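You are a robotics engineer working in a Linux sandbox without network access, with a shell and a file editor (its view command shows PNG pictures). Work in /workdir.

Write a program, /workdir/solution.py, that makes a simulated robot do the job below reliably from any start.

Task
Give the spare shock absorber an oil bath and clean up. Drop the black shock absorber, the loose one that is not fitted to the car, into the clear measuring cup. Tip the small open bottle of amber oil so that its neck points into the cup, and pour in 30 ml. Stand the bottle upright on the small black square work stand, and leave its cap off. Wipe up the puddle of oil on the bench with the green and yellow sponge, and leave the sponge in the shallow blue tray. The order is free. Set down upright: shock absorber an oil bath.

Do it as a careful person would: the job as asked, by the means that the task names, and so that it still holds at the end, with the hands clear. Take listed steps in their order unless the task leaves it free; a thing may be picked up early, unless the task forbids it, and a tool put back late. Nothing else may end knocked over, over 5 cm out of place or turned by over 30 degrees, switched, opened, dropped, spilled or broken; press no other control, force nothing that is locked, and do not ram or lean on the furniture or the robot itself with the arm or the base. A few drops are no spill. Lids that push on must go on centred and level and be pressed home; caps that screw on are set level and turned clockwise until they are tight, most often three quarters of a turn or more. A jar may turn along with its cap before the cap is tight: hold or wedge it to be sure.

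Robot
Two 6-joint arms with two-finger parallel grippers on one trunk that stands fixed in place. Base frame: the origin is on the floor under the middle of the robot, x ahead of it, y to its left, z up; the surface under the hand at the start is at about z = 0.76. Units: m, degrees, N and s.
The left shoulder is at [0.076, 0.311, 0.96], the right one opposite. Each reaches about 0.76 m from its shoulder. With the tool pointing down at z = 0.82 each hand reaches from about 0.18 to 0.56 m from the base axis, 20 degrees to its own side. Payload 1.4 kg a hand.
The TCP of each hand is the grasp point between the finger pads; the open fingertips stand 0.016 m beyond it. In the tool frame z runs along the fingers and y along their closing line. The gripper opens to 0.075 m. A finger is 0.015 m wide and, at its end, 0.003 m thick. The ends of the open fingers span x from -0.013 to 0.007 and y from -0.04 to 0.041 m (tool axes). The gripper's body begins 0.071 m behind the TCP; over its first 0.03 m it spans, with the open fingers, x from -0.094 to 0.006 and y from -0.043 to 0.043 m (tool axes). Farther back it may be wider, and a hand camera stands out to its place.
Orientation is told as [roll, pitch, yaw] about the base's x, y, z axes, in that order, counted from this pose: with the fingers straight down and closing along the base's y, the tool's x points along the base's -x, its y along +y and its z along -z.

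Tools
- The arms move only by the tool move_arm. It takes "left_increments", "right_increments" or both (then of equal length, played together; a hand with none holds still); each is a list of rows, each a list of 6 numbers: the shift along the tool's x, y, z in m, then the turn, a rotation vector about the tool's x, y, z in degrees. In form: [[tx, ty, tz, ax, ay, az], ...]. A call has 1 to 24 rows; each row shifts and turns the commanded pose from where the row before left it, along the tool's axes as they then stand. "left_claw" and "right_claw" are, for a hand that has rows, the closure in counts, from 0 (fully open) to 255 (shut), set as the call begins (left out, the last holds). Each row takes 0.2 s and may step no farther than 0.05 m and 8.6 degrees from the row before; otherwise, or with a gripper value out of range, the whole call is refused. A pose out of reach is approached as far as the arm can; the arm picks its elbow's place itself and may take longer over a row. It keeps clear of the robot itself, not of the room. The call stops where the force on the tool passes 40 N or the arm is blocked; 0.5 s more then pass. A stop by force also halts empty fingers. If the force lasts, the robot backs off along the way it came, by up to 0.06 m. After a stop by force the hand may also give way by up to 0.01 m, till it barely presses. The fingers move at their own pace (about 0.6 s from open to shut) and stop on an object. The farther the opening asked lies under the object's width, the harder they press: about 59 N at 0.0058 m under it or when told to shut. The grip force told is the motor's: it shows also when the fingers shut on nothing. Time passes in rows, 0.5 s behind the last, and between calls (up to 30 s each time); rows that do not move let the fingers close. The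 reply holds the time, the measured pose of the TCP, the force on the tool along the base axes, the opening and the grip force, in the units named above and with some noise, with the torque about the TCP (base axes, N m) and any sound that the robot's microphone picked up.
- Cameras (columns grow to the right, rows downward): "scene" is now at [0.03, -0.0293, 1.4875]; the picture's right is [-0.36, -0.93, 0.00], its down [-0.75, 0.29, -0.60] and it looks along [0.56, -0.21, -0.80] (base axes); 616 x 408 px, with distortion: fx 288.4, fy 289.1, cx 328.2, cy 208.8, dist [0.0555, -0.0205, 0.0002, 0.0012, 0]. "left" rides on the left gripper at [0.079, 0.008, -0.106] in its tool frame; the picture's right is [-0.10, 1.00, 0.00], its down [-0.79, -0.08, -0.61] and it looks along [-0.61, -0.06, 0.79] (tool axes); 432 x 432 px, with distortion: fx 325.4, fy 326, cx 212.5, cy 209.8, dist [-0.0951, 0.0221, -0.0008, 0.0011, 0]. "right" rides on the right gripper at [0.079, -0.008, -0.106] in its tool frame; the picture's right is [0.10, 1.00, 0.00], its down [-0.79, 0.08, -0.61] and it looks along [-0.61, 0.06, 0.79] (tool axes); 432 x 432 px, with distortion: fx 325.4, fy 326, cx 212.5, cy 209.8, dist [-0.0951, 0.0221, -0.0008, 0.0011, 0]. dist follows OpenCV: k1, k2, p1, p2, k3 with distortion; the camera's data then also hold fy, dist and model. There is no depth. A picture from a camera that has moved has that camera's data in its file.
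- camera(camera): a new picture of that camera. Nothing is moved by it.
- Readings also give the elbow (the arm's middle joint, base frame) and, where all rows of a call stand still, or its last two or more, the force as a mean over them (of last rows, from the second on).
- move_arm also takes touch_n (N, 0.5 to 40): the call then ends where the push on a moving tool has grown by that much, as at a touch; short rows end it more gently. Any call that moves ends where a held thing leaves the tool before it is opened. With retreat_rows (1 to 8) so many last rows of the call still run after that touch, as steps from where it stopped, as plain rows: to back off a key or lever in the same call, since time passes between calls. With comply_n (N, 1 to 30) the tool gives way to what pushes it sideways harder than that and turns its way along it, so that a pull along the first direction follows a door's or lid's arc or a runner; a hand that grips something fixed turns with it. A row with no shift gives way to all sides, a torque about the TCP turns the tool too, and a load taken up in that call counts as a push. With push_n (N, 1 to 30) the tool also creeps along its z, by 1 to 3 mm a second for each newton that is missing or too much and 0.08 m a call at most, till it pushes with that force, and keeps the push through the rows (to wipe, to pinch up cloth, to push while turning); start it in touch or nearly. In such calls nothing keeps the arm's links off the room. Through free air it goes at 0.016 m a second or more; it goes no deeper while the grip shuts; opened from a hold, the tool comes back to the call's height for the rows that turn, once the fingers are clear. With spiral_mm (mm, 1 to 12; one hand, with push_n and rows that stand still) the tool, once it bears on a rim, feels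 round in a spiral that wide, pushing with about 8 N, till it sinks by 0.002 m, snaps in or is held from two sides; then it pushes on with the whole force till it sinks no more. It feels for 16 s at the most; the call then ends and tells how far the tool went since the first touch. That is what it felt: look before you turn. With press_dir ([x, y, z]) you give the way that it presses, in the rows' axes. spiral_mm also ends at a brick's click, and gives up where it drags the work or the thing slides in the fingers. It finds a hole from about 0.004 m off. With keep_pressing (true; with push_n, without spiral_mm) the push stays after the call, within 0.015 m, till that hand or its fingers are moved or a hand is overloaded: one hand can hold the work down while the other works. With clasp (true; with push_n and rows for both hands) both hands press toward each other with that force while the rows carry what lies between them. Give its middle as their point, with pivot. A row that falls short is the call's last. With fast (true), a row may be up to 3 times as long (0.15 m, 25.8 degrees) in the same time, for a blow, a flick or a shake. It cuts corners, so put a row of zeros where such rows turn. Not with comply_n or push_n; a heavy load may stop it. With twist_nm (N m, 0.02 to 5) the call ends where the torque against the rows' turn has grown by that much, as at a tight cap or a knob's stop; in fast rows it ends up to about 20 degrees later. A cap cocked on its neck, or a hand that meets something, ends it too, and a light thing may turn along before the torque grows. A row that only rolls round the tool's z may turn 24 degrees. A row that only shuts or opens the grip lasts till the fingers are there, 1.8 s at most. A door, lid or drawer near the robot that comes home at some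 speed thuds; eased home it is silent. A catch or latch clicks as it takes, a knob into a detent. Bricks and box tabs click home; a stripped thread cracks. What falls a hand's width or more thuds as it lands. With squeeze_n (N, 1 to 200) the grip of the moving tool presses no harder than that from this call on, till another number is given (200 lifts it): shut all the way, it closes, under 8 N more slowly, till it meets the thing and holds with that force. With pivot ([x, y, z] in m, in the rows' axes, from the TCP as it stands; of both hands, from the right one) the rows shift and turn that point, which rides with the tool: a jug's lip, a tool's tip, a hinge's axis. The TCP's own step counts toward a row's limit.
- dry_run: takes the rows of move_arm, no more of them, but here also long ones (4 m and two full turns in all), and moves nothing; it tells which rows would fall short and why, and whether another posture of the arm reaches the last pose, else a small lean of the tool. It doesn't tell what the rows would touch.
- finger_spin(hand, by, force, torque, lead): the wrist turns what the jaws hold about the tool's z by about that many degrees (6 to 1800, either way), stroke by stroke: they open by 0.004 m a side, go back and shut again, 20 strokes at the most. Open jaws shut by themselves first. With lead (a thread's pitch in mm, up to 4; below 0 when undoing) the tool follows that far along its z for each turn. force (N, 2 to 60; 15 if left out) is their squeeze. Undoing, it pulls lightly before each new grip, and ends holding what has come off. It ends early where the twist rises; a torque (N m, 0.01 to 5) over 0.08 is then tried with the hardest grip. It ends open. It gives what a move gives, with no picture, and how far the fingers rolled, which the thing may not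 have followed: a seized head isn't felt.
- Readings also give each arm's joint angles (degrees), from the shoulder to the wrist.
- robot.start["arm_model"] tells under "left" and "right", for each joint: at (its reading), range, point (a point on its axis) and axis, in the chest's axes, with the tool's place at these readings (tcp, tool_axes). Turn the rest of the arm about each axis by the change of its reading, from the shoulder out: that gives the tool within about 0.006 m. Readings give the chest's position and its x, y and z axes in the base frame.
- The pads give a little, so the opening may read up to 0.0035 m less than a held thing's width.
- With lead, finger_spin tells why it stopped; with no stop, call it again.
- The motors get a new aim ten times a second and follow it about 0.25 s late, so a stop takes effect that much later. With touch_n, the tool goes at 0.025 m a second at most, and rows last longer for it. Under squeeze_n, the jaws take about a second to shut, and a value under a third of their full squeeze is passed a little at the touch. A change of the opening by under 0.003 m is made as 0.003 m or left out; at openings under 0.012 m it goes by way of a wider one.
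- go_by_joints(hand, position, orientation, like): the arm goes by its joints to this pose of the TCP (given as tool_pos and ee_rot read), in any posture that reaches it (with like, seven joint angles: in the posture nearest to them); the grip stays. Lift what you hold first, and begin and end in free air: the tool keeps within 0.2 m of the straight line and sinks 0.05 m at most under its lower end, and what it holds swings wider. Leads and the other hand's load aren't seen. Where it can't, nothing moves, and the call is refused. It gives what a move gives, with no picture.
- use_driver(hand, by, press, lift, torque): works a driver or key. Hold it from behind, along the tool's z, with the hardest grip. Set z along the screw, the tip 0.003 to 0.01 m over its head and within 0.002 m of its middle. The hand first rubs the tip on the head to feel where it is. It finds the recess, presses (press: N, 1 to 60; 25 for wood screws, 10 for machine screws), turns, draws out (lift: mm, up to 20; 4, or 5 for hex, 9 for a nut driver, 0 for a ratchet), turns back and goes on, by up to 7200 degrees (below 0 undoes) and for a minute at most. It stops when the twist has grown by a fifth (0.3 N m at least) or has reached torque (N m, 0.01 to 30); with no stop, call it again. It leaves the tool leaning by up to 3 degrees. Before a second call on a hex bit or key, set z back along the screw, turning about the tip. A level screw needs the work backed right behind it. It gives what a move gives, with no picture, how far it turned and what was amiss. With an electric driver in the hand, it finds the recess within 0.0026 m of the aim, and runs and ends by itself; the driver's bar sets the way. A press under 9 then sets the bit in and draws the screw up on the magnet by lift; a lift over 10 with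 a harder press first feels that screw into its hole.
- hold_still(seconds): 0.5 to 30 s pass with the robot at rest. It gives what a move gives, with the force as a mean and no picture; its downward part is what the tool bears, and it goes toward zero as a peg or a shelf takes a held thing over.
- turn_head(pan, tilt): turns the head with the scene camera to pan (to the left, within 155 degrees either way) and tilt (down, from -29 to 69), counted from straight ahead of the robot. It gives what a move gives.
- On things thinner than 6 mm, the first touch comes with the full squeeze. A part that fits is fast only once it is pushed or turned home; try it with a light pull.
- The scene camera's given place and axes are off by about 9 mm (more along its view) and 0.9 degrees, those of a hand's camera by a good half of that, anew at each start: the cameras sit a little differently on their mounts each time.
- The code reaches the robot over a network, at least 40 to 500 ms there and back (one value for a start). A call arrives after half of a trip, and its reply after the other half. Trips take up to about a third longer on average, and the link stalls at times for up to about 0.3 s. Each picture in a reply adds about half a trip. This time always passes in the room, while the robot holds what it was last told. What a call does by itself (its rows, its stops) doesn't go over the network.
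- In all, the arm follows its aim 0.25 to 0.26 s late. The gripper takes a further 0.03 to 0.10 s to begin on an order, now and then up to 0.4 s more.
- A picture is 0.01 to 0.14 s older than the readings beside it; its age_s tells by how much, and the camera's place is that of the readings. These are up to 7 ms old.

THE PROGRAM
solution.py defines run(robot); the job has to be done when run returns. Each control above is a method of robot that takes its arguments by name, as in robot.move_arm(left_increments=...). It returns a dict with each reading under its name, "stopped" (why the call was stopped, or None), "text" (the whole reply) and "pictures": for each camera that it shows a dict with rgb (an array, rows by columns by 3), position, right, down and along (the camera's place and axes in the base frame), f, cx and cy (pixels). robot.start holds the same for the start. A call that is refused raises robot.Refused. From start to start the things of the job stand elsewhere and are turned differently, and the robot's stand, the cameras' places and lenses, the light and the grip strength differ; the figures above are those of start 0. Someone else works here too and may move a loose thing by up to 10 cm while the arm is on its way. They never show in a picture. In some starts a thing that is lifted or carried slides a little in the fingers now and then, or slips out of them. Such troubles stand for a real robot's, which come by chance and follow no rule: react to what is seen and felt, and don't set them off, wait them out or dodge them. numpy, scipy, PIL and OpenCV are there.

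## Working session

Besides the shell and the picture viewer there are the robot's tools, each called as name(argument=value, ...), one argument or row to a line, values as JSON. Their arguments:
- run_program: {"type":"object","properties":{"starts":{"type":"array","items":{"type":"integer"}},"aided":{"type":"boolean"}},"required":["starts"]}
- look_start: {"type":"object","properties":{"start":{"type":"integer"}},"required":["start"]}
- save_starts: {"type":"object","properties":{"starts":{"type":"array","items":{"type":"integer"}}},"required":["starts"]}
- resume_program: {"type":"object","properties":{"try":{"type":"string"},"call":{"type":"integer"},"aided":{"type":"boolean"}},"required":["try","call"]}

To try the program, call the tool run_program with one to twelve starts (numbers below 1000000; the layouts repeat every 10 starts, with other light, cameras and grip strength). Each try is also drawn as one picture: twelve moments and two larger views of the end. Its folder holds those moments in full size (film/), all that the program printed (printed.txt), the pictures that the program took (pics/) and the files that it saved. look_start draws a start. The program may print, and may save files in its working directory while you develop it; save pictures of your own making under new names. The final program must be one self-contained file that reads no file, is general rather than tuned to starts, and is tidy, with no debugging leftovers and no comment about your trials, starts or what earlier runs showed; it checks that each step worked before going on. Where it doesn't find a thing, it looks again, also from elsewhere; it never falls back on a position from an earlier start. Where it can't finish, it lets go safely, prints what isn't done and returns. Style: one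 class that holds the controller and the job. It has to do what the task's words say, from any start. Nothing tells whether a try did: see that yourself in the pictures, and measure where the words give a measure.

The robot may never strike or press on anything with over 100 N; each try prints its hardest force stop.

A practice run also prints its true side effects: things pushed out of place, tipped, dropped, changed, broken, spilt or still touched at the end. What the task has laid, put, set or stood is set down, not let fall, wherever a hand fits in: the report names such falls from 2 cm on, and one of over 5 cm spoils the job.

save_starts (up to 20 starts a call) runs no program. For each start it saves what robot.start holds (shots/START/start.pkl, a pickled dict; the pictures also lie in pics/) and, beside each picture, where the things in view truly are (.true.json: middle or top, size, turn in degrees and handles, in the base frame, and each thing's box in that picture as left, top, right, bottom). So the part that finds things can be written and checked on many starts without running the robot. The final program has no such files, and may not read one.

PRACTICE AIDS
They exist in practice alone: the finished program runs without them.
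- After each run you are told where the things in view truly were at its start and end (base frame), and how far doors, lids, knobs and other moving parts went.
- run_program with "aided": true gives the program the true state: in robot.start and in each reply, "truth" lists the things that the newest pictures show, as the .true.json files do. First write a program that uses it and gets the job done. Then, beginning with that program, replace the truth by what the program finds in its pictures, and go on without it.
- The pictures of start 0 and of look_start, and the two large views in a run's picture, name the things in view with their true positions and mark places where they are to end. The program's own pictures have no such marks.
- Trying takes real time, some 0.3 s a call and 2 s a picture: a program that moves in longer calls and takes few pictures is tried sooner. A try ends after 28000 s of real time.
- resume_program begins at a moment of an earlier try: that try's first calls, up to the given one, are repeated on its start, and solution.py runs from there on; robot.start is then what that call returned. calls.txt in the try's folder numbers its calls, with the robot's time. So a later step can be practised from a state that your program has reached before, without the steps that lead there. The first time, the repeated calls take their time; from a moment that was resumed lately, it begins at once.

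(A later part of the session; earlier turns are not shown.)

```bash
cd /workdir; cat src/00_head.py src/05_models.py src/10_state.py
```

```text
"""Oil bath for a shock absorber: pour the oil, stand the bottle away, put the shock in, wipe up.

Poses are 4x4 matrices in the base frame, lengths are metres and angles degrees. One Kalman filter
holds the errors of the arms and cameras together with the poses of the things; it is fed by
fitting the things' outlines to edges in the pictures.
"""
import re

import cv2
import numpy as np
from scipy import ndimage
from scipy.spatial.distance import cdist
from scipy.spatial.transform import Rotation

X, Y, Z = np.eye(3)
BENCH = 0.76
OPEN = 0.075
SIDES = ("left", "right")


def turn(vector):
    """Pose(s) turned by a rotation vector."""
    vector = np.asarray(vector, float)
    pose = np.tile(np.eye(4), vector.shape[:-1] + (1, 1))
    matrices = Rotation.from_rotvec(vector.reshape(-1, 3), degrees=True).as_matrix()
    pose[..., :3, :3] = matrices.reshape(vector.shape + (3,))
    return pose


def about(axis, angle):
    return turn(np.multiply.outer(angle, axis))


def shift(vector):
    vector = np.asarray(vector, float)
    pose = np.tile(np.eye(4), vector.shape[:-1] + (1, 1))
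    pose[..., :3, 3] = vector
    return pose


def along(axis, length):
    return shift(np.multiply.outer(length, axis))


def nudge(six):
    """Pose(s) from a shift and a rotation vector."""
    return shift(six[..., :3]) @ turn(six[..., 3:])


def place(pose):
    return pose[..., :3, 3]


def rotvec(pose):
    return Rotation.from_matrix(pose[..., :3, :3]).as_rotvec(degrees=True)


def heading(vector):
    return np.degrees(np.arctan2(vector[..., 1], vector[..., 0]))


def length(vector):
    return np.linalg.norm(vector, axis=-1)


def apply(pose, points):
    return points @ np.swapaxes(pose[..., :3, :3], -1, -2) + pose[..., None, :3, 3]


def hand(yaw, lean=0.0, side=0.0):
    """Tool attitude: fingers down, tipped forward by lean and sideways by side, facing yaw."""
    return about(Z, yaw) @ about(X, side) @ about(Y, 180.0 - np.asarray(lean))


def grid(*axes):
    """Every combination of the given values, one flat array for each argument."""
    return [a.ravel().astype(float) for a in np.meshgrid(*axes, indexing="ij")]


def rings(profile, count=32):
    """Points of a body of revolution about z, from (height, radius) pairs."""
    angle = np.linspace(0, 2 * np.pi, count, endpoint=False)
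    return np.array([(r * np.cos(a), r * np.sin(a), z) for z, r in profile for a in angle])


def pillow(wide, profile):
    """Points of the sponge between the fingers, where its ends bulge, from (height, inset) pairs."""
    across = np.sin(np.radians(np.linspace(-90, 90, 15)))
    return np.array([(end * (.048 - .003 * v ** 2 - .008 * v ** 18 - inset), v * (wide / 2 - inset), z)
                     for z, inset in profile for end in (-1, 1) for v in across])


def slab(long, wide, corner, profile):
    """Points of a box with rounded corners, from (height, inset) pairs."""
    angle = np.radians(np.linspace(0, 90, 5))
    return np.array([(i * (long / 2 - corner + (corner - inset) * np.cos(a)),
                      j * (wide / 2 - corner + (corner - inset) * np.sin(a)), z)
                     for z, inset in profile for i in (-1, 1) for j in (-1, 1) for a in angle])


def ramp(value, zero, one):
    return np.clip((value - zero) / (one - zero), 0, 1)


# The things, each in a frame that lies in the middle of its foot.
CUP_HEIGHT, CUP_RIM, CUP_FOOT = 0.060, 0.0285, 0.0205
CUP_FLOOR, CUP_BORE, CUP_FLARE = 0.003, 0.0203, 0.114
MOUTH = 0.108
STAND_TOP = 0.050
TRAY_RIM, TRAY_FLOOR = 0.020, 0.003
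BOTTLE = rings([(0, .022), (.023, .022), (.046, .022), (.058, .022), (.069, .022), (.077, .0175),
                (.085, .013), (.092, .0115), (.100, .0085), (MOUTH, .0085)], 10)
SHOCK_AXIS = along(Z, 0.008) @ about(Y, 90.0)

# Outlines: convex parts as (material, points, the span of heights whose outline can be trusted).
SHAPES = {
    "tray": [("blue", slab(.100, .075, .010, [(0, .002), (.003, 0), (.019, 0), (.020, .001)]), (-1, 1))],
    "sponge": [("green", slab(.090, .060, .008, [(.025, 0), (.030, 0), (.032, .002)]), (-1, 1)),
               ("sponge", slab(.090, .060, .008, [(0, .002), (.002, 0), (.030, 0)]), (-1, .022))],
    "stand": [("dark", slab(.100, .080, .008, [(.043, 0), (.048, 0), (.050, .002)]), (-1, 1)),
              ("dark", slab(.108, .086, .008, [(0, 0), (.006, 0)]), (-1, 1))],
    "shock": [("deep", apply(SHOCK_AXIS, rings([(-.022, .005), (-.018, .0078), (.018, .0078),
                                                (.022, .005)], 16)), (-1, 1)),
              ("deep", apply(SHOCK_AXIS, rings([(-.0305, .001), (-.028, .003), (.028, .003),
                                                (.0305, .001)], 12)), (-1, 1))],
    "bottle": [("amber", rings([(.0013, .0203), (.004, .0209), (.030, .0209)]), (-1, .014)),
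               ("collar", rings([(.0893, .0112), (.0903, .0121), (.0913, .0112)]), (-1, 1))],
    "cup": [("glass", rings([(0, CUP_FOOT), (CUP_HEIGHT, CUP_RIM)]), (-1, 1))],
}
SQUEEZED = [("green", pillow(.060, [(.025, 0), (.030, 0), (.032, .002)]), (-1, 1)),
            ("sponge", pillow(.064, [(0, .002), (.002, 0), (.030, 0)]), (-1, .022))]
FROM_ABOVE = {"bottle": [("shade", rings([(0, .021), (.002, .022), (.069, .022), (.092, .0115)]), (-1, .085))],
              "stand": [("dark", slab(.100, .080, .008, [(0, -.003), (.006, -.003), (.048, 0), (.050, .002)]), (-1, 1))]}
CLOUDS = {name: np.concatenate([part[1] for part in parts]) for name, parts in SHAPES.items()} | {"bottle": BOTTLE}
# What tells a thing from others of its outline: a material, and the points where it shows.
SIGNS = {"tray": ("blue", rings([(.004, .025)], 12)), "sponge": ("green", rings([(.032, .02)], 12)),
         "stand": ("dark", rings([(.050, .03)], 12)), "cup": ("haze", rings([(.045, .015)], 12)),
         "shock": ("spring", np.outer(np.linspace(-.012, .012, 8), X) + .010 * Z),
         "bottle": ("golden", rings([(.004, .012), (.004, .017)], 12))}
# Room taken on the bench: half length, half width, rounding around these, height.
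FOOTPRINTS = {"tray": (.045, .033, .005, TRAY_RIM), "sponge": (.040, .025, .005, .032),
              "stand": (.047, .037, .005, STAND_TOP), "shock": (.023, 0, .008, .016),
              "bottle": (0, 0, .022, MOUTH), "cup": (0, 0, CUP_RIM, CUP_HEIGHT)}
ROUND = ("bottle", "cup")
ARM = {"bottle": "left", "shock": "left", "sponge": "right"}
# Least and greatest opening of a good hold, opening on the way there, opening asked, squeeze in N.
GRIPS = {"bottle": (.034, .048, OPEN, 0, 25), "shock": (.006, .021, .040, 0, 20),
         "sponge": (.020, .050, OPEN, .040, 200)}

# The steps in their order: the things that each needs, and what is amiss while it is not done.
STEPS = {"wipe": (("sponge",), "the puddle is not wiped up"),
         "stow_sponge": (("sponge", "tray"), "the sponge is not in the tray"),
         "pour": (("bottle", "cup"), "the cup does not hold 30 ml of oil"),
         "stand_bottle": (("bottle", "stand"), "the bottle is not on the work stand"),
         "bathe_shock": (("shock", "cup"), "the shock absorber is not in the cup")}
TRIES = 6

DOSE = 30.0
READY, FIRST, DEEPEST = 35.0, 70.0, 110.0
# Millilitres for each degree past the brink of pouring: in one short tip, and when left to drain.
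TIP_YIELD, DRAIN_YIELD = 1.8, 4.5
NEVER = 1000.0

# The gripper in the tool frame; a finger's y counts outward from its pad.
FINGERTIP = np.array([(.005, 0, .016), (.005, .002, .016), (-.005, 0, .016), (.006, 0, 0), (.006, .0055, 0),
                      (-.020, 0, 0)])
FINGER_SHANK = np.array([(.006, .005, 0), (.006, .022, -.050), (.006, 0, -.050), (-.020, 0, 0),
                         (-.050, 0, -.035), (.006, 0, 0)])
FINGER_BALLS = np.array([(.004, .0015, .014, .002), (-.004, .0015, .014, .002), (.002, .004, -.005, .004),
                         (-.020, .004, -.005, .004), (0, .007, -.025, .007), (-.020, .007, -.025, .007),
                         (-.037, .007, -.027, .007), (-.004, .010, -.050, .011), (-.030, .010, -.050, .011),
                         (-.060, .010, -.050, .011), (-.084, .010, -.062, .011)])
BODY_BALLS = np.array([(x, y, -.086, .017) for x in (-.079, -.044, -.009) for y in (-.028, 0, .028)]
                      + [(-.044, 0, -.125, .035), (-.044, 0, -.166, .040), (.079, 0, -.113, .024),
                         (.040, 0, -.113, .008)])

# Joints: azimuth, shoulder, elbow, wrist pitch, wrist yaw, roll.
UPPER_ARM, FOREARM, WRIST_LINK, SHOULDER_OFFSET, LIMB_RADIUS = 0.264, 0.2522, 0.074, 0.020, 0.06
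TRUNK_FRONT, TRUNK_TOP = 0.17, 0.93
WRIST = np.array([-0.044, 0.0, -0.1664])
JOINT_LOW = np.array([-120, -88, 17, -74, -88, -118])
JOINT_HIGH = np.array([120, 118, 161, 101, 88, 118])
ELBOW_RESERVE = np.array([0, 0, 4, 0, 0, 0])
FRICTION = np.array([0.2, 0.7, 0.4, 0.25, 0.28, 0.33])
SAG = np.array([0.0, 0.05, -0.25, 0.15, 0.0, 0.0])
BOTTLE_SAG = np.array([0.0, -0.3, -0.2, -0.2, 0.0, 0.0])
DRIFT = np.array([0.15, 0.2, 0.2, 0.3, 0.3, 0.3])


class OilBath:
    def __init__(self, robot):
        self.robot = robot
        self.reading = start = robot.start
        chest = np.array(start["chest position"])
        self.shoulder, self.mount = {}, {}
        for side in SIDES:
            points = np.array(start["arm_model"][side]["point"]) @ np.array(start["chest axes"]) + chest
            self.shoulder[side] = np.r_[points[0, :2], points[1, 2]]
            self.mount[side] = np.linalg.inv(self.read_pose(side)) @ self.told_pose(start["pictures"][side])
        self.command = {side: self.read_pose(side) for side in SIDES}
        self.lead = dict.fromkeys(SIDES, 0.0)
        self.posture = {side: self.joints(side) for side in SIDES}

        spreads = {("mount", "scene"): [.005, .005, .008, .6, .6, .6]}
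        for side in SIDES:
            spreads["joints", side] = [.5, .6, .6, 2, 2, 2]
            spreads["drift", side] = DRIFT
            spreads["mount", side] = [.003, .003, .005, .4, .4, .4]
        spreads.update({name: np.zeros(6) for name in SHAPES})
        self.slot = {key: slice(6 * i, 6 * i + 6) for i, key in enumerate(spreads)}
        self.cov = np.diag(np.concatenate(list(spreads.values())) ** 2)
        self.state = np.zeros(len(self.cov))
        self.anchor = {}
        self.holder = {}
        self.support = {}
        self.origin = {}
        self.misses = {}
        self.white = {}
        self.shots = {}
        self.done = set()
        self.poured = 0.0
        self.puddle = None

    # ---------------------------------------------------------------- kinematics

    def skeleton(self, side, q):
        """Shoulder, elbow and the two joints of the wrist."""
        slopes = np.radians(np.cumsum(q[..., 1:4], -1))
        links = np.stack([np.sin(slopes), 0 * slopes, np.cos(slopes)], -1) * [[UPPER_ARM], [FOREARM], [WRIST_LINK]]
        points = SHOULDER_OFFSET * X + np.tri(4, 3, -1) @ links
        return apply(shift(self.shoulder[side]) @ about(Z, q[..., 0]), points)

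    def forward(self, side, q):
        return (shift(self.skeleton(side, q)[..., 3, :]) @ about(Z, q[..., 0]) @ about(Y, q[..., 1:4].sum(-1))
                @ about(X, -q[..., 4]) @ about(Z, q[..., 5]) @ shift(-WRIST))

    def inverse(self, side, pose):
        """Joint angles for a pose; a pose out of reach gives a straight elbow."""
        wrist = place(pose @ shift(WRIST)) - self.shoulder[side]
        azimuth = heading(wrist)
        local = about(Z, -azimuth) @ pose
        pitch = np.arctan2(local[..., 0, 2], local[..., 2, 2]) % (2 * np.pi)
        yaw = np.arcsin(np.clip(local[..., 1, 2], -1, 1))
        roll = heading((about(X, np.degrees(yaw)) @ about(Y, -np.degrees(pitch)) @ local)[..., :3, 0])
        out = length(wrist[..., :2]) - SHOULDER_OFFSET - WRIST_LINK * np.sin(pitch)
        up = wrist[..., 2] - WRIST_LINK * np.cos(pitch)
        elbow = np.arccos(np.clip((out ** 2 + up ** 2 - UPPER_ARM ** 2 - FOREARM ** 2)
                                  / (2 * UPPER_ARM * FOREARM), -1, 1))
        shoulder = np.arctan2(out, up) - np.arctan2(FOREARM * np.sin(elbow), UPPER_ARM + FOREARM * np.cos(elbow))
        return np.stack([azimuth, *np.degrees([shoulder, elbow, pitch - shoulder - elbow, yaw]), roll], -1)

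    def slack(self, side, pose):
        """How far the joints stay from their limits at a pose; below zero it is out of reach."""
        q = self.inverse(side, pose)
        return np.minimum(q - JOINT_LOW, JOINT_HIGH - q).min(-1)

    def read_pose(self, side):
        roll, pitch, yaw = self.reading[side + "_ee_rot"]
        return shift(self.reading[side + "_tool_pos"]) @ about(Z, yaw) @ about(Y, pitch) @ hand(0, 0, roll)

    def joints(self, side):
        return self.inverse(side, self.read_pose(side))

    def opening(self, side):
        return self.reading[side + "_opening"]

    # ---------------------------------------------------------------- estimate

    def offsets(self, side, state=None):
        state = self.state if state is None else state
        return state[..., self.slot["joints", side]] + state[..., self.slot["drift", side]]

    def tool(self, side, state=None):
        return self.forward(side, self.joints(side) + self.offsets(side, state))

    def pose(self, name, state=None):
        """Where a thing is; the name of an arm stands for its tool."""
        if name in SIDES:
            return self.tool(name, state)
        if name not in self.anchor:
            raise RuntimeError(f"the {name} has not been found")
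        state = self.state if state is None else state
        pose = self.anchor[name] @ nudge(state[..., self.slot[name]])
        return self.tool(self.holder[name], state) @ pose if name in self.holder else pose

    def grasp_of(self, name):
        """The tool's pose in the frame of the thing that it holds."""
        return np.linalg.inv(self.pose(name)) @ self.tool(self.holder[name])

    def loosened(self, name, spread):
        """The covariance with all that was known of one thing replaced by this spread."""
        cov, slot = self.cov.copy(), self.slot[name]
        cov[slot], cov[:, slot] = 0, 0
        cov[slot, slot] = np.diag(np.square(spread))
        return cov

    def spread(self, name, size=1.0):
        """How far a thing may have got from where it is believed to be."""
        if name in self.holder:
            return size * np.array([.015, .003, .015, 3, 15, 0 if name in ROUND else 5])
        if self.support.get(name) == "tray":
            return size * np.array([.03, .03, .01, 15, 15, 15])
        return size * np.array([.03, .03, 0, 0, 0, 0 if name in ROUND else 15])

    def assume(self, name, pose, on=None, size=1.0):
        """Start afresh with a thing at this pose: on the bench, on another thing or on an arm."""
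        self.holder.pop(name, None)
        self.support.pop(name, None)
        if on in SIDES:
            self.holder[name] = on
            pose = np.linalg.inv(self.tool(on)) @ pose
        elif on:
            self.support[name] = on
        self.anchor[name] = pose
        self.misses[name] = 0
        self.state[self.slot[name]] = 0
        self.cov = self.loosened(name, self.spread(name, size))

    def jostle(self, name, size):
        """Allow that a touch has shifted a thing."""
        self.cov[self.slot[name], self.slot[name]] += np.diag(self.spread(name, size) ** 2)

    def age(self, side):
        """The part of an arm's error that goes with its posture fades as the arm moves on."""
        q, slot = self.joints(side), self.slot["drift", side]
        kept = np.exp(-length(q - self.posture[side]) / 60 - 0.02)
        self.posture[side] = q
        self.state[slot] *= kept
        self.cov[slot] *= kept
        self.cov[:, slot] *= kept
        self.cov[slot, slot] += np.diag((1 - kept ** 2) * DRIFT ** 2)

    def correct(self, shot, name, edges, state, cov):
        """Robust iterated Kalman update by edges: new state, covariance and how surprising it was."""
        points, pixels, normals, weights, scale = edges
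        steps = np.vstack([np.zeros(len(state)), 1e-5 * np.eye(len(state))])
        depth = length(place(self.pose(name, state)) - place(self.camera(shot, state)))
        shared = 0.25 + (0.0004 * shot["f"] / depth) ** 2
        for _ in range(2):
            misses = ((self.pixels(shot, name, points, state + steps) - pixels) * normals).sum(-1)
            slope = (misses[1:] - misses[0]).T / 1e-5
            trust = weights / (1 + (misses[0] / scale) ** 2) + 1e-4
            noise = np.diag(0.5 * max(1, len(points) / 25) / trust) + shared * (1 + normals @ normals.T)
            expected = slope @ cov @ slope.T
            gain = np.linalg.solve(expected + noise, slope @ cov).T
            news = slope @ (state - self.state) - misses[0]
            state = self.state + gain @ news
        pull = np.linalg.solve(expected + noise, news)
        cov = cov - gain @ slope @ cov
        return state, (cov + cov.T) / 2, pull @ expected @ pull
```

```bash
cd /workdir; cat src/20_vision.py src/30_motion.py
```

```text
    # ---------------------------------------------------------------- vision

    @staticmethod
    def told_pose(picture):
        pose = shift(picture["position"])
        pose[:3, :3] = Rotation.from_matrix(np.c_[picture["right"], picture["down"], picture["along"]]).as_matrix()
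        return pose

    def camera(self, shot, state=None):
        state = self.state if state is None else state
        name = shot["camera"]
        pose = self.tool(name, state) @ self.mount[name] if name in SIDES else self.told_pose(shot)
        return pose @ nudge(state[..., self.slot["mount", name]])

    @staticmethod
    def lens(shot, points):
        """Pixels of points given in the camera's frame."""
        depth = np.maximum(points[..., 2], 0.01)
        x, y = np.clip(points[..., 0] / depth, -1.5, 1.5), np.clip(points[..., 1] / depth, -1.5, 1.5)
        k1, k2, p1, p2, k3 = shot["dist"]
        r = x * x + y * y
        gain = 1 + r * (k1 + r * (k2 + r * k3))
        return np.stack([shot["cx"] + shot["f"] * (x * gain + 2 * p1 * x * y + p2 * (r + 2 * x * x)),
                         shot["cy"] + shot["fy"] * (y * gain + 2 * p2 * x * y + p1 * (r + 2 * y * y))], -1)

    def pixels(self, shot, name, points, state=None):
        """Pixels of points given in a thing's frame, or in the base frame if there is no name."""
        frame = np.linalg.inv(self.camera(shot, state))
        return self.lens(shot, apply(frame @ self.pose(name, state) if name else frame, points))

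    @staticmethod
    def sample(image, pixels, blank=np.nan):
        flat = np.asarray(pixels, np.float32).reshape(-1, pixels.shape[-2], 2)
        values = cv2.remap(image, flat, None, cv2.INTER_LINEAR, borderValue=(blank,) * 3)
        return values.reshape(pixels.shape[:-1] + image.shape[2:])

    @staticmethod
    def fill(mask, pixels):
        cv2.fillConvexPoly(mask, cv2.convexHull(np.round(pixels).astype(np.int32)), 1)

    def fingers(self, side, points):
        return [(points + Y * self.opening(side) / 2) * (1, sign, 1) for sign in (-1, 1)]

    def shoot(self, camera):
        """A new picture, its colours scaled so that the bench is white."""
        shot = dict(self.robot.camera(camera=camera)["pictures"][camera], camera=camera, materials={})
        rgb = shot["rgb"].astype(np.float32)
        hidden = np.zeros(rgb.shape[:2], np.uint8)
        if camera in SIDES:
            self.age(camera)
            for finger in self.fingers(camera, np.r_[FINGERTIP, FINGER_SHANK, [(0, .03, -.075), (-.09, 0, -.075)]]):
                self.fill(hidden, self.pixels(shot, camera, finger))
            hidden[int(self.pixels(shot, camera, np.array([[.006, 0, -.057]]))[0, 1]):] = 1
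        shot["gripper"] = cv2.dilate(hidden, np.ones((9, 9), np.uint8))
        bench = np.stack(grid(np.arange(.36, .75, .008), np.arange(-.4, .45, .008), [BENCH]), -1)
        colours = self.sample(np.where(shot["gripper"][..., None], 0, rgb), self.pixels(shot, None, bench), 0)
        low, high = colours.min(1), colours.max(1)
        colours = colours[(low > 70) & (low > 0.68 * high) & (high < 253)]
        if len(colours) > 40:
            self.white[camera] = np.median(colours[colours[:, 1] > 0.7 * np.percentile(colours[:, 1], 85)], 0)
        shot["colour"] = rgb / self.white.get(camera, np.percentile(rgb, 90, (0, 1))).astype(np.float32)
        self.shots[camera] = shot
        return shot

    def material(self, shot, name):
        """An image that steps up by one from the surroundings into a material."""
        if name not in shot["materials"]:
            red, green, blue = np.moveaxis(cv2.GaussianBlur(shot["colour"], (0, 0), 0.7) + 0.02, -1, 0)
            light, warm, cool = (red + green + blue) / 3, red / green, blue / green
            scourer = ramp(warm, .95, .83) * ramp(cool, 1.0, .92)
            foam = ramp(cool, .75, .55) * ramp(warm, 1.45, 1.30)
            tinted = ramp(np.maximum(abs(warm - 1), abs(cool - 1)), .12, .3)
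            image = {
                "green": lambda: scourer,
                "sponge": lambda: np.maximum(scourer, foam),
                "blue": lambda: ramp(blue / red, 1.2, 1.7),
                "collar": lambda: ramp(light / ndimage.grey_closing(light, 13), .85, .6) * ramp(blue / red, .72, .9),
                "dark": lambda: ramp(light, .70, .40) * (1 - tinted),
                "deep": lambda: np.maximum(ramp(light, .68, .40), tinted * ramp(warm, 1.1, 1.25)),
                "spring": lambda: ramp(warm, 1.08, 1.2) * ramp(cool, .88, 1.0) * ramp(light, .7, .5),
                "golden": lambda: ramp(blue / red, .94, .82) * ramp(warm, .97, 1.02) * ramp(warm, 1.65, 1.45),
                "haze": lambda: ramp(light, .42, .52) * ramp(light, 1.02, .9) * (1 - tinted),
                "shade": lambda: np.where(ndimage.maximum_filter((light < .28) | (blue < .42 * red), 3),
                                          np.nan, -np.log(light) / .22),
                "bath": lambda: ramp(blue / red, .92, .80) * ramp(light, .2, .3),
                "black": lambda: ramp(red, .36, .26) * ramp(blue / red, .4, .6),
                "bench": lambda: ramp(light, .42, .52) * (1 - tinted),
                "amber": lambda: ramp(blue / red, .88, .70) * ramp(warm, 1.65, 1.45)
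                * ramp(warm - 1, 0.01, 0.02 + 0.45 * abs(1 - cool)) ** 3,
                "oil": lambda: ramp(cool, .93, .84) * ramp(warm, 1.10, 1.06) * ramp(warm, .88, .94)
                * ramp(cool, .50, .60) * ramp(light, .35, .5),
                "glass": lambda: np.where(ndimage.maximum_filter((light < .42) | (tinted > .3), 3),
                                          np.nan, -np.log(light) / .18),
            }[name]()
            shot["materials"][name] = image.astype(np.float32)
        return shot["materials"][name]

    def parts(self, shot, name):
        if name == "sponge" and name in self.holder:
            return SQUEEZED
        if self.support.get(name) == "tray":
            return SHAPES[name][:1]
        if name not in SIDES:
            eye = place(np.linalg.inv(self.pose(name)) @ self.camera(shot))
            return FROM_ABOVE[name] if name in FROM_ABOVE and eye[2] > 0.62 * length(eye) else SHAPES[name]
        return ([("dark", tip, (.001, 1)) for tip in self.fingers(name, FINGERTIP)]
                + [("dark", shank, (-.035, -.004)) for shank in self.fingers(name, FINGER_SHANK)])

    def outline(self, shot, name, state=None, parts=None):
        """Samples of a thing's outline for each part: material, points, pixels, outward normals.

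        Also returns the share of the outline that the camera can see.
        """
        frame = np.linalg.inv(self.camera(shot, state)) @ self.pose(name, state)
        hulls, found, total = [], [], 0
        for material, points, span in parts or self.parts(shot, name):
            pixels = self.lens(shot, apply(frame, points))
            order = cv2.convexHull(pixels.astype(np.float32), returnPoints=False).ravel()
            order = np.r_[order, order[0]]
            sides = np.diff(pixels[order], axis=0)
            normals = sides[:, ::-1] * (1, -1) / (length(sides)[:, None] + 1e-9)
            hulls.append((material, span, points[order], pixels[order], normals))
        for material, (low, high), corners, polygon, normals in hulls:
            run = np.r_[0, np.cumsum(length(np.diff(polygon, axis=0)))]
            at = np.arange(0.5, run[-1], max(2.0, run[-1] / 70))
            points = np.stack([np.interp(at, run, c) for c in corners.T], -1)
            pixels, outward = self.lens(shot, apply(frame, points)), normals[np.searchsorted(run, at) - 1]
            keep = (points[:, 2] > low) & (points[:, 2] < high)
            for other in hulls:
                if other[0] == material and other[3] is not polygon:
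                    keep &= (((pixels + 2 * outward)[:, None] - other[3][:-1]) * other[4]).sum(-1).max(1) > 0
            total += keep.sum()
            keep &= ((pixels > 4) & (pixels < np.array(shot["rgb"].shape[1::-1]) - 5)).all(1)
            keep[keep] = shot["hidden"][tuple(pixels[keep].astype(int).T[::-1])] == 0
            if keep.any():
                found.append((material, points[keep], pixels[keep], outward[keep]))
        return found, sum(len(part[1]) for part in found) / max(total, 1)

    def hide(self, shot, name, covers):
        """Mark what the gripper and the covering things hide from view."""
        shot["hidden"] = shot["gripper"] * (name not in SIDES)
        for other in covers:
            if (apply(np.linalg.inv(self.camera(shot)) @ self.pose(other), CLOUDS[other])[:, 2] > 0.03).all():
                self.fill(shot["hidden"], self.pixels(shot, other, CLOUDS[other]))

    def masked(self, shot, material):
        return np.where(shot["hidden"], np.float32(np.nan), self.material(shot, material))

    @staticmethod
    def balance(normals):
        """Weights that give each direction of an outline the same say."""
        weights = 1 / (2 + (np.maximum(normals @ normals.T, 0) ** 8).sum(1))
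        return weights / weights.sum()

    def slide(self, shot, outline, reach):
        """The shift in the picture, within reach, that lays an outline best on its material."""
        _, pixels, normals = map(np.concatenate, list(zip(*outline))[1:])
        gap = 1.2 + 0.025 * np.ptp(pixels, axis=0).max()
        weights = self.balance(normals)
        shifts = np.stack(grid(*[np.linspace(-reach, reach, 2 * int(reach / max(1, gap / 2)) + 1)] * 2), -1)
        scores = []
        for material, _, pixels, normals in outline:
            outer = inner = self.masked(shot, material)
            if material in ("collar", "deep") and shot["camera"] in SIDES:
                inner = ndimage.maximum_filter(np.nan_to_num(outer), int(gap) * 2 - 1)
            moved = pixels + shifts[:, None]
            inside = self.sample(inner, moved - gap * normals)
            outside = np.maximum(self.sample(outer, moved + gap * normals), self.sample(outer, moved + 2.5 * gap * normals))
            scores.append(np.nan_to_num(np.clip(inside - outside, -0.3, 1)))
        score = np.concatenate(scores, 1) @ weights
        best = np.argmax(score - 0.03 * length(shifts) / reach)
        return shifts[best], score[best]

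    def edges(self, shot, outline, reach):
        """The edge across each sample of an outline: points, pixels, normals, weights, scale."""
        offsets = np.arange(-reach - 2, reach + 2.1, 0.5)
        rows = []
        for material, points, pixels, normals in outline:
            line = pixels[:, None] + offsets[:, None] * normals[:, None]
            level = self.sample(self.masked(shot, material), line)
            step = np.nan_to_num(np.clip(np.fmax(level[:, :-8], level[:, 2:-6]) - level[:, 8:], 0, 1))
            colour = ndimage.gaussian_filter1d(self.sample(shot["colour"], line, 0), 1.6, axis=1, order=1)
            score = step * length(colour)[:, 4:-4]
            best = (score * np.exp(-(offsets[4:-4] / (1.5 * reach)) ** 2)).argmax(1)
            near = np.abs(np.arange(score.shape[1]) - best[:, None]) <= 2
            peak = (score * near) ** 2 + 1e-12 * near
            across = peak @ offsets[4:-4] / peak.sum(1)
            rows.append((points, pixels + across[:, None] * normals, normals, step[np.arange(len(best)), best]))
        return (*map(np.concatenate, zip(*rows)), reach / 2)

    def see(self, shot, name, stray=0.025, least=0.4):
        """Fit a thing near its believed place and update the estimate; tells whether it was found."""
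        def distance(thing):
            return length(place(self.pose(thing) @ along(Z, FOOTPRINTS[thing][3])) - place(self.camera(shot)))

        self.hide(shot, name, [] if name in SIDES or name in self.holder else
                  [other for other in self.anchor if other != "cup" and distance(other) < distance(name)])
        outline, visible = self.outline(shot, name)
        if visible < 0.3:
            return False
        loose = self.cov if name in SIDES else self.loosened(name, self.spread(name))
        steps = np.vstack([np.zeros(len(self.state)), 1e-5 * np.eye(len(self.state))])
        middle = self.pixels(shot, name, outline[0][1].mean(0)[None], self.state + steps)[:, 0]
        slope = (middle[1:] - middle[0]).T / 1e-5
        depth = length(place(self.pose(name)) - place(self.camera(shot)))
        reach = 0 if stray is None else 3 * np.sqrt(np.diag(slope @ self.cov @ slope.T).max()) + stray * shot["f"] / depth
        offset, _ = self.slide(shot, outline, np.clip(reach, 3, 30 if name in self.holder else 90))
        points, pixels, normals = map(np.concatenate, list(zip(*outline))[1:])
        edges = (points, pixels + offset, normals, np.full(len(points), 0.1), 100.0)
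        state = self.correct(shot, name, edges, self.state, loose)[0]
        for reach in (3, 2, 2) if shot["camera"] == "scene" else (7, 5, 3, 2):
            outline, visible = self.outline(shot, name, state)
            if visible < 0.3:
                return False
            edges = self.edges(shot, outline, reach)
            state, cov, surprise = self.correct(shot, name, edges, state, loose)
        points, pixels, normals, weights, _ = edges
        misses = ((self.pixels(shot, name, points, state) - pixels) * normals).sum(-1)
        quality = self.balance(normals) @ (weights * (np.abs(misses) < 1.2 + 0.0008 * shot["f"] / depth))
        self.note("see", shot, name, state, edges, quality, surprise)
        if quality < least or surprise > 25:
            return False
        unmoved = self.correct(shot, name, edges, state, self.cov)
        self.note("unmoved", unmoved[2])
        self.state, self.cov = unmoved[:2] if unmoved[2] < 14 else (state, cov)
        return True

    def search(self, shot, name, within):
        """Look for a thing in a picture taken from above: within reach of its last place, if it had one."""
        material, points, _ = FROM_ABOVE.get(name, SHAPES[name])[0]
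        sign, marks = SIGNS[name]
        self.hide(shot, name, self.holder)
        xs, ys = np.arange(.28, .84, .004), np.arange(-.50, .50, .004)
        spots = np.stack(grid(xs, ys, [BENCH]), -1).reshape(len(xs), len(ys), 3)
        view = self.sample(self.masked(shot, material), self.pixels(shot, None, spots + Z * points[:, 2].mean()))
        view = np.clip(np.nan_to_num(view), 0, 1.5)
        blur = np.ptp(points[:, 1]) / 3 / .004
        blob = ndimage.gaussian_filter(view, blur) - ndimage.gaussian_filter(view, 2.5 * blur)
        near = name not in self.anchor or length((spots - self.spot(name))[..., :2]) < within
        peaks = np.argwhere((blob == ndimage.maximum_filter(blob, 5)) & (blob > 0.03) & near)
        peaks = peaks[np.argsort(-blob[tuple(peaks.T)])[:80 if name in ROUND else 14]]
        before = dict(self.anchor), dict(self.support), self.state.copy(), self.cov
        guesses = []
        for spot in spots[tuple(peaks.T)]:
            for yaw in [0.0] if name in ROUND else np.arange(0.0, 180, 12):
                self.assume(name, shift(spot) @ about(Z, yaw))
                outline, visible = self.outline(shot, name)
                if visible < 0.6:
                    continue
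                corner = self.pixels(shot, None, spot + np.array([0 * X, 0.01 * X, 0.01 * Y]))
                scale = (corner[1:] - corner[0]).T / 0.01
                offset, score = self.slide(shot, outline, length(scale[:, 1]) * (0.028 if name in ROUND else 0.014))
                shown = np.sort(np.nan_to_num(self.sample(self.masked(shot, sign), self.pixels(shot, name, marks) + offset)))
                guesses.append((score * np.sqrt(shown[len(shown) * 2 // 3:].mean()),
                                shift(np.r_[np.linalg.solve(scale, offset), 0]) @ self.anchor[name]))
        if guesses:
            score, pose = max(guesses, key=lambda guess: guess[0])
            self.note("search", name, sorted(((round(float(g[0]), 2), place(g[1])[:2]) for g in guesses), key=lambda g: -g[0]))
            self.assume(name, pose)
            if score > 0.4 and self.see(shot, name, stray=None):
                return True
        self.anchor, self.support, self.state, self.cov = before
        return False

    # ---------------------------------------------------------------- motion

    def load(self, side):
        return next((name for name, holder in self.holder.items() if holder == side), None)

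    def holds(self, side, name):
        return GRIPS[name][0] < self.opening(side) < GRIPS[name][1] and self.reading[side + "_grip_force"] > 2.5

    def send(self, side, poses, **options):
        """Play poses in the robot's own reckoning, one row each unless they lie too far apart."""
        poses = list(poses)
        while poses:
            part = [self.command[side]]
            while poses and len(part) <= 24:
                step = np.linalg.inv(part[-1]) @ poses[0]
                count = 1 + int(max(length(place(step)) / .049, length(rotvec(step)) / 8.5))
                part.append(poses.pop(0) if count == 1 else self.line(part[-1], poses[0], count)[0])
            steps = np.linalg.inv(part[:-1]) @ part[1:]
            rows = np.c_[place(steps), rotvec(steps)].tolist()
            self.reading = self.robot.move_arm(**{side + "_increments": rows}, **options)
            stopped, name = self.reading["stopped"], self.load(side)
            short = "out of reach" in self.reading["text"]
            self.command[side] = self.read_pose(side) if stopped or short else part[-1]
            self.note("sent", side, np.array(part[1:]))
            if name and not self.holds(side, name):
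                self.set_free(name)
                raise RuntimeError(f"the {name} slipped from the fingers")
            if stopped and "left the tool" in stopped:
                poses = part[1 + int(re.search(r"row (\d+)", stopped)[1]):] + poses
            elif stopped or short:
                raise RuntimeError(f"the {side} arm was stopped: {stopped or 'out of reach'}")

    def grip(self, side, opening, squeeze=200):
        claw = int(np.clip(255 * (1 - opening / OPEN), 0, 255))
        self.send(side, self.command[side][None], squeeze_n=squeeze, **{side + "_claw": claw})

    def drive(self, side, postures, rest=1):
        """Play true joint angles, one row each, leading each joint by what its friction holds back."""
        q = self.joints(side)
        sag = SAG + (self.load(side) == "bottle") * BOTTLE_SAG
        lead = np.clip(self.inverse(side, self.command[side]) - q, sag - 3 * FRICTION, sag + 3 * FRICTION)
        rows = []
        for aim in postures - self.offsets(side):
            step, q = aim - q, aim
            lead = np.where(step > 0, np.maximum(lead, np.minimum(lead + 5 * step, sag + FRICTION)),
                            np.minimum(lead, np.maximum(lead + 5 * step, sag - FRICTION)))
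            rows.append(np.clip(q + lead, JOINT_LOW - ELBOW_RESERVE, JOINT_HIGH))
        self.lead[side] = lead
        self.send(side, self.forward(side, np.array(rows + rows[-1:] * rest)))

    def rebase(self, side):
        """An arm at rest in free air shows what it is told; a stop or a brush may have changed that."""
        told = self.forward(side, self.joints(side) + self.lead[side])
        gap = np.linalg.inv(told) @ self.command[side]
        if length(place(gap)) > 0.009 or length(rotvec(gap)) > 1.8:
            self.note("rebased", place(gap), rotvec(gap))
            self.command[side] = told

    @staticmethod
    def line(start, goal, count=12):
        share = np.arange(1, count + 1)[:, None] / count
        return (shift(share * (place(goal) - place(start))) @ start
                @ turn(share * rotvec(np.linalg.inv(start) @ goal)))

    def follow(self, side, path, pace=1.0):
        """Move through a dense run of poses, starting and ending gently."""
        path = np.r_[[self.tool(side)], path]
        postures = np.clip(self.inverse(side, path), JOINT_LOW - ELBOW_RESERVE, JOINT_HIGH)
        steps = np.linalg.inv(path[:-1]) @ path[1:]
        rows = np.max([length(place(steps)) / .036, length(rotvec(steps)) / 6.3,
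                       np.abs(np.diff(postures, axis=0)).max(1) / 9], axis=0) / pace
        run = np.r_[0, np.cumsum(rows + 1e-6)]
        clock = np.linspace(0, 1, int(run[-1]) + 3)[1:]
        at = run[-1] * (clock - 0.25 * np.sin(2 * np.pi * clock) / (2 * np.pi))
        self.drive(side, np.stack([np.interp(at, run, joint) for joint in postures.T], -1))

    def move(self, side, goal, pace=0.5):
        self.follow(side, self.line(self.tool(side), goal), pace)

    def settle(self, side, goal, within=0.002):
        for _ in range(3):
            if length(place(self.tool(side)) - place(goal)) < within:
                break
            self.drive(side, self.inverse(side, goal)[None])

    def travel(self, side, goal):
        """Go to a pose in free air, over whatever stands on the way."""
        start, name = self.tool(side), self.load(side)
        if name == "bottle":
            path = np.r_[[start], self.line(start, goal, 30)]
        else:
            path = self.forward(side, np.linspace(self.inverse(side, start), self.inverse(side, goal), 31))
        balls = self.balls(self.opening(side), name)
        lowest = (apply(path, balls[:, :3])[..., 2] - balls[:, 3]).min(1) - BENCH
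        need = 0.02 - np.minimum(self.room(path, balls, beside=0.02), lowest - 0.02)
        apart = length(place(path)[:, None, :2] - place(path)[None, :, :2])
        raised = self.eased(side, along(Z, np.maximum((need - apart).max(1), 0)) @ path)
        self.follow(side, np.r_[self.line(start, raised[0], 3), raised[1:], self.line(raised[-1], goal, 3)],
                    0.7 if name == "bottle" else 1.0)
        self.rebase(side)
        if length(place(self.tool(side)) - place(goal)) > 0.03:
            raise RuntimeError(f"the {side} arm was held back")

    def eased(self, side, poses):
        """The poses, with the fingers tipped outward as far as it takes to bring them within reach."""
        outward = about(Z, heading(place(poses) - self.shoulder[side]))[..., :3, 1]
        tips = np.multiply.outer(np.arange(0, -31, -1.5), outward)
        options = shift(place(poses)) @ turn(tips) @ shift(-place(poses)) @ poses
        reached = self.inverse(side, options)[..., 2] > JOINT_LOW[2] + 10
        return np.take_along_axis(options, reached.argmax(0)[None, ..., None, None], 0)[0]

    def park(self, side):
        goal = shift([0.25, 0.5 if side == "left" else -0.5, 1.03]) @ hand(0, 10)
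        if self.load(side) == "bottle":
            goal = shift([0.48, 0.48, 0.83]) @ about(Z, 15.0) @ self.grasp_of("bottle")
        if length(place(self.tool(side)) - place(goal)) > 0.04:
            self.travel(side, goal)

    def rise(self, side, height):
        self.move(side, self.eased(side, along(Z, height) @ self.tool(side)))
```

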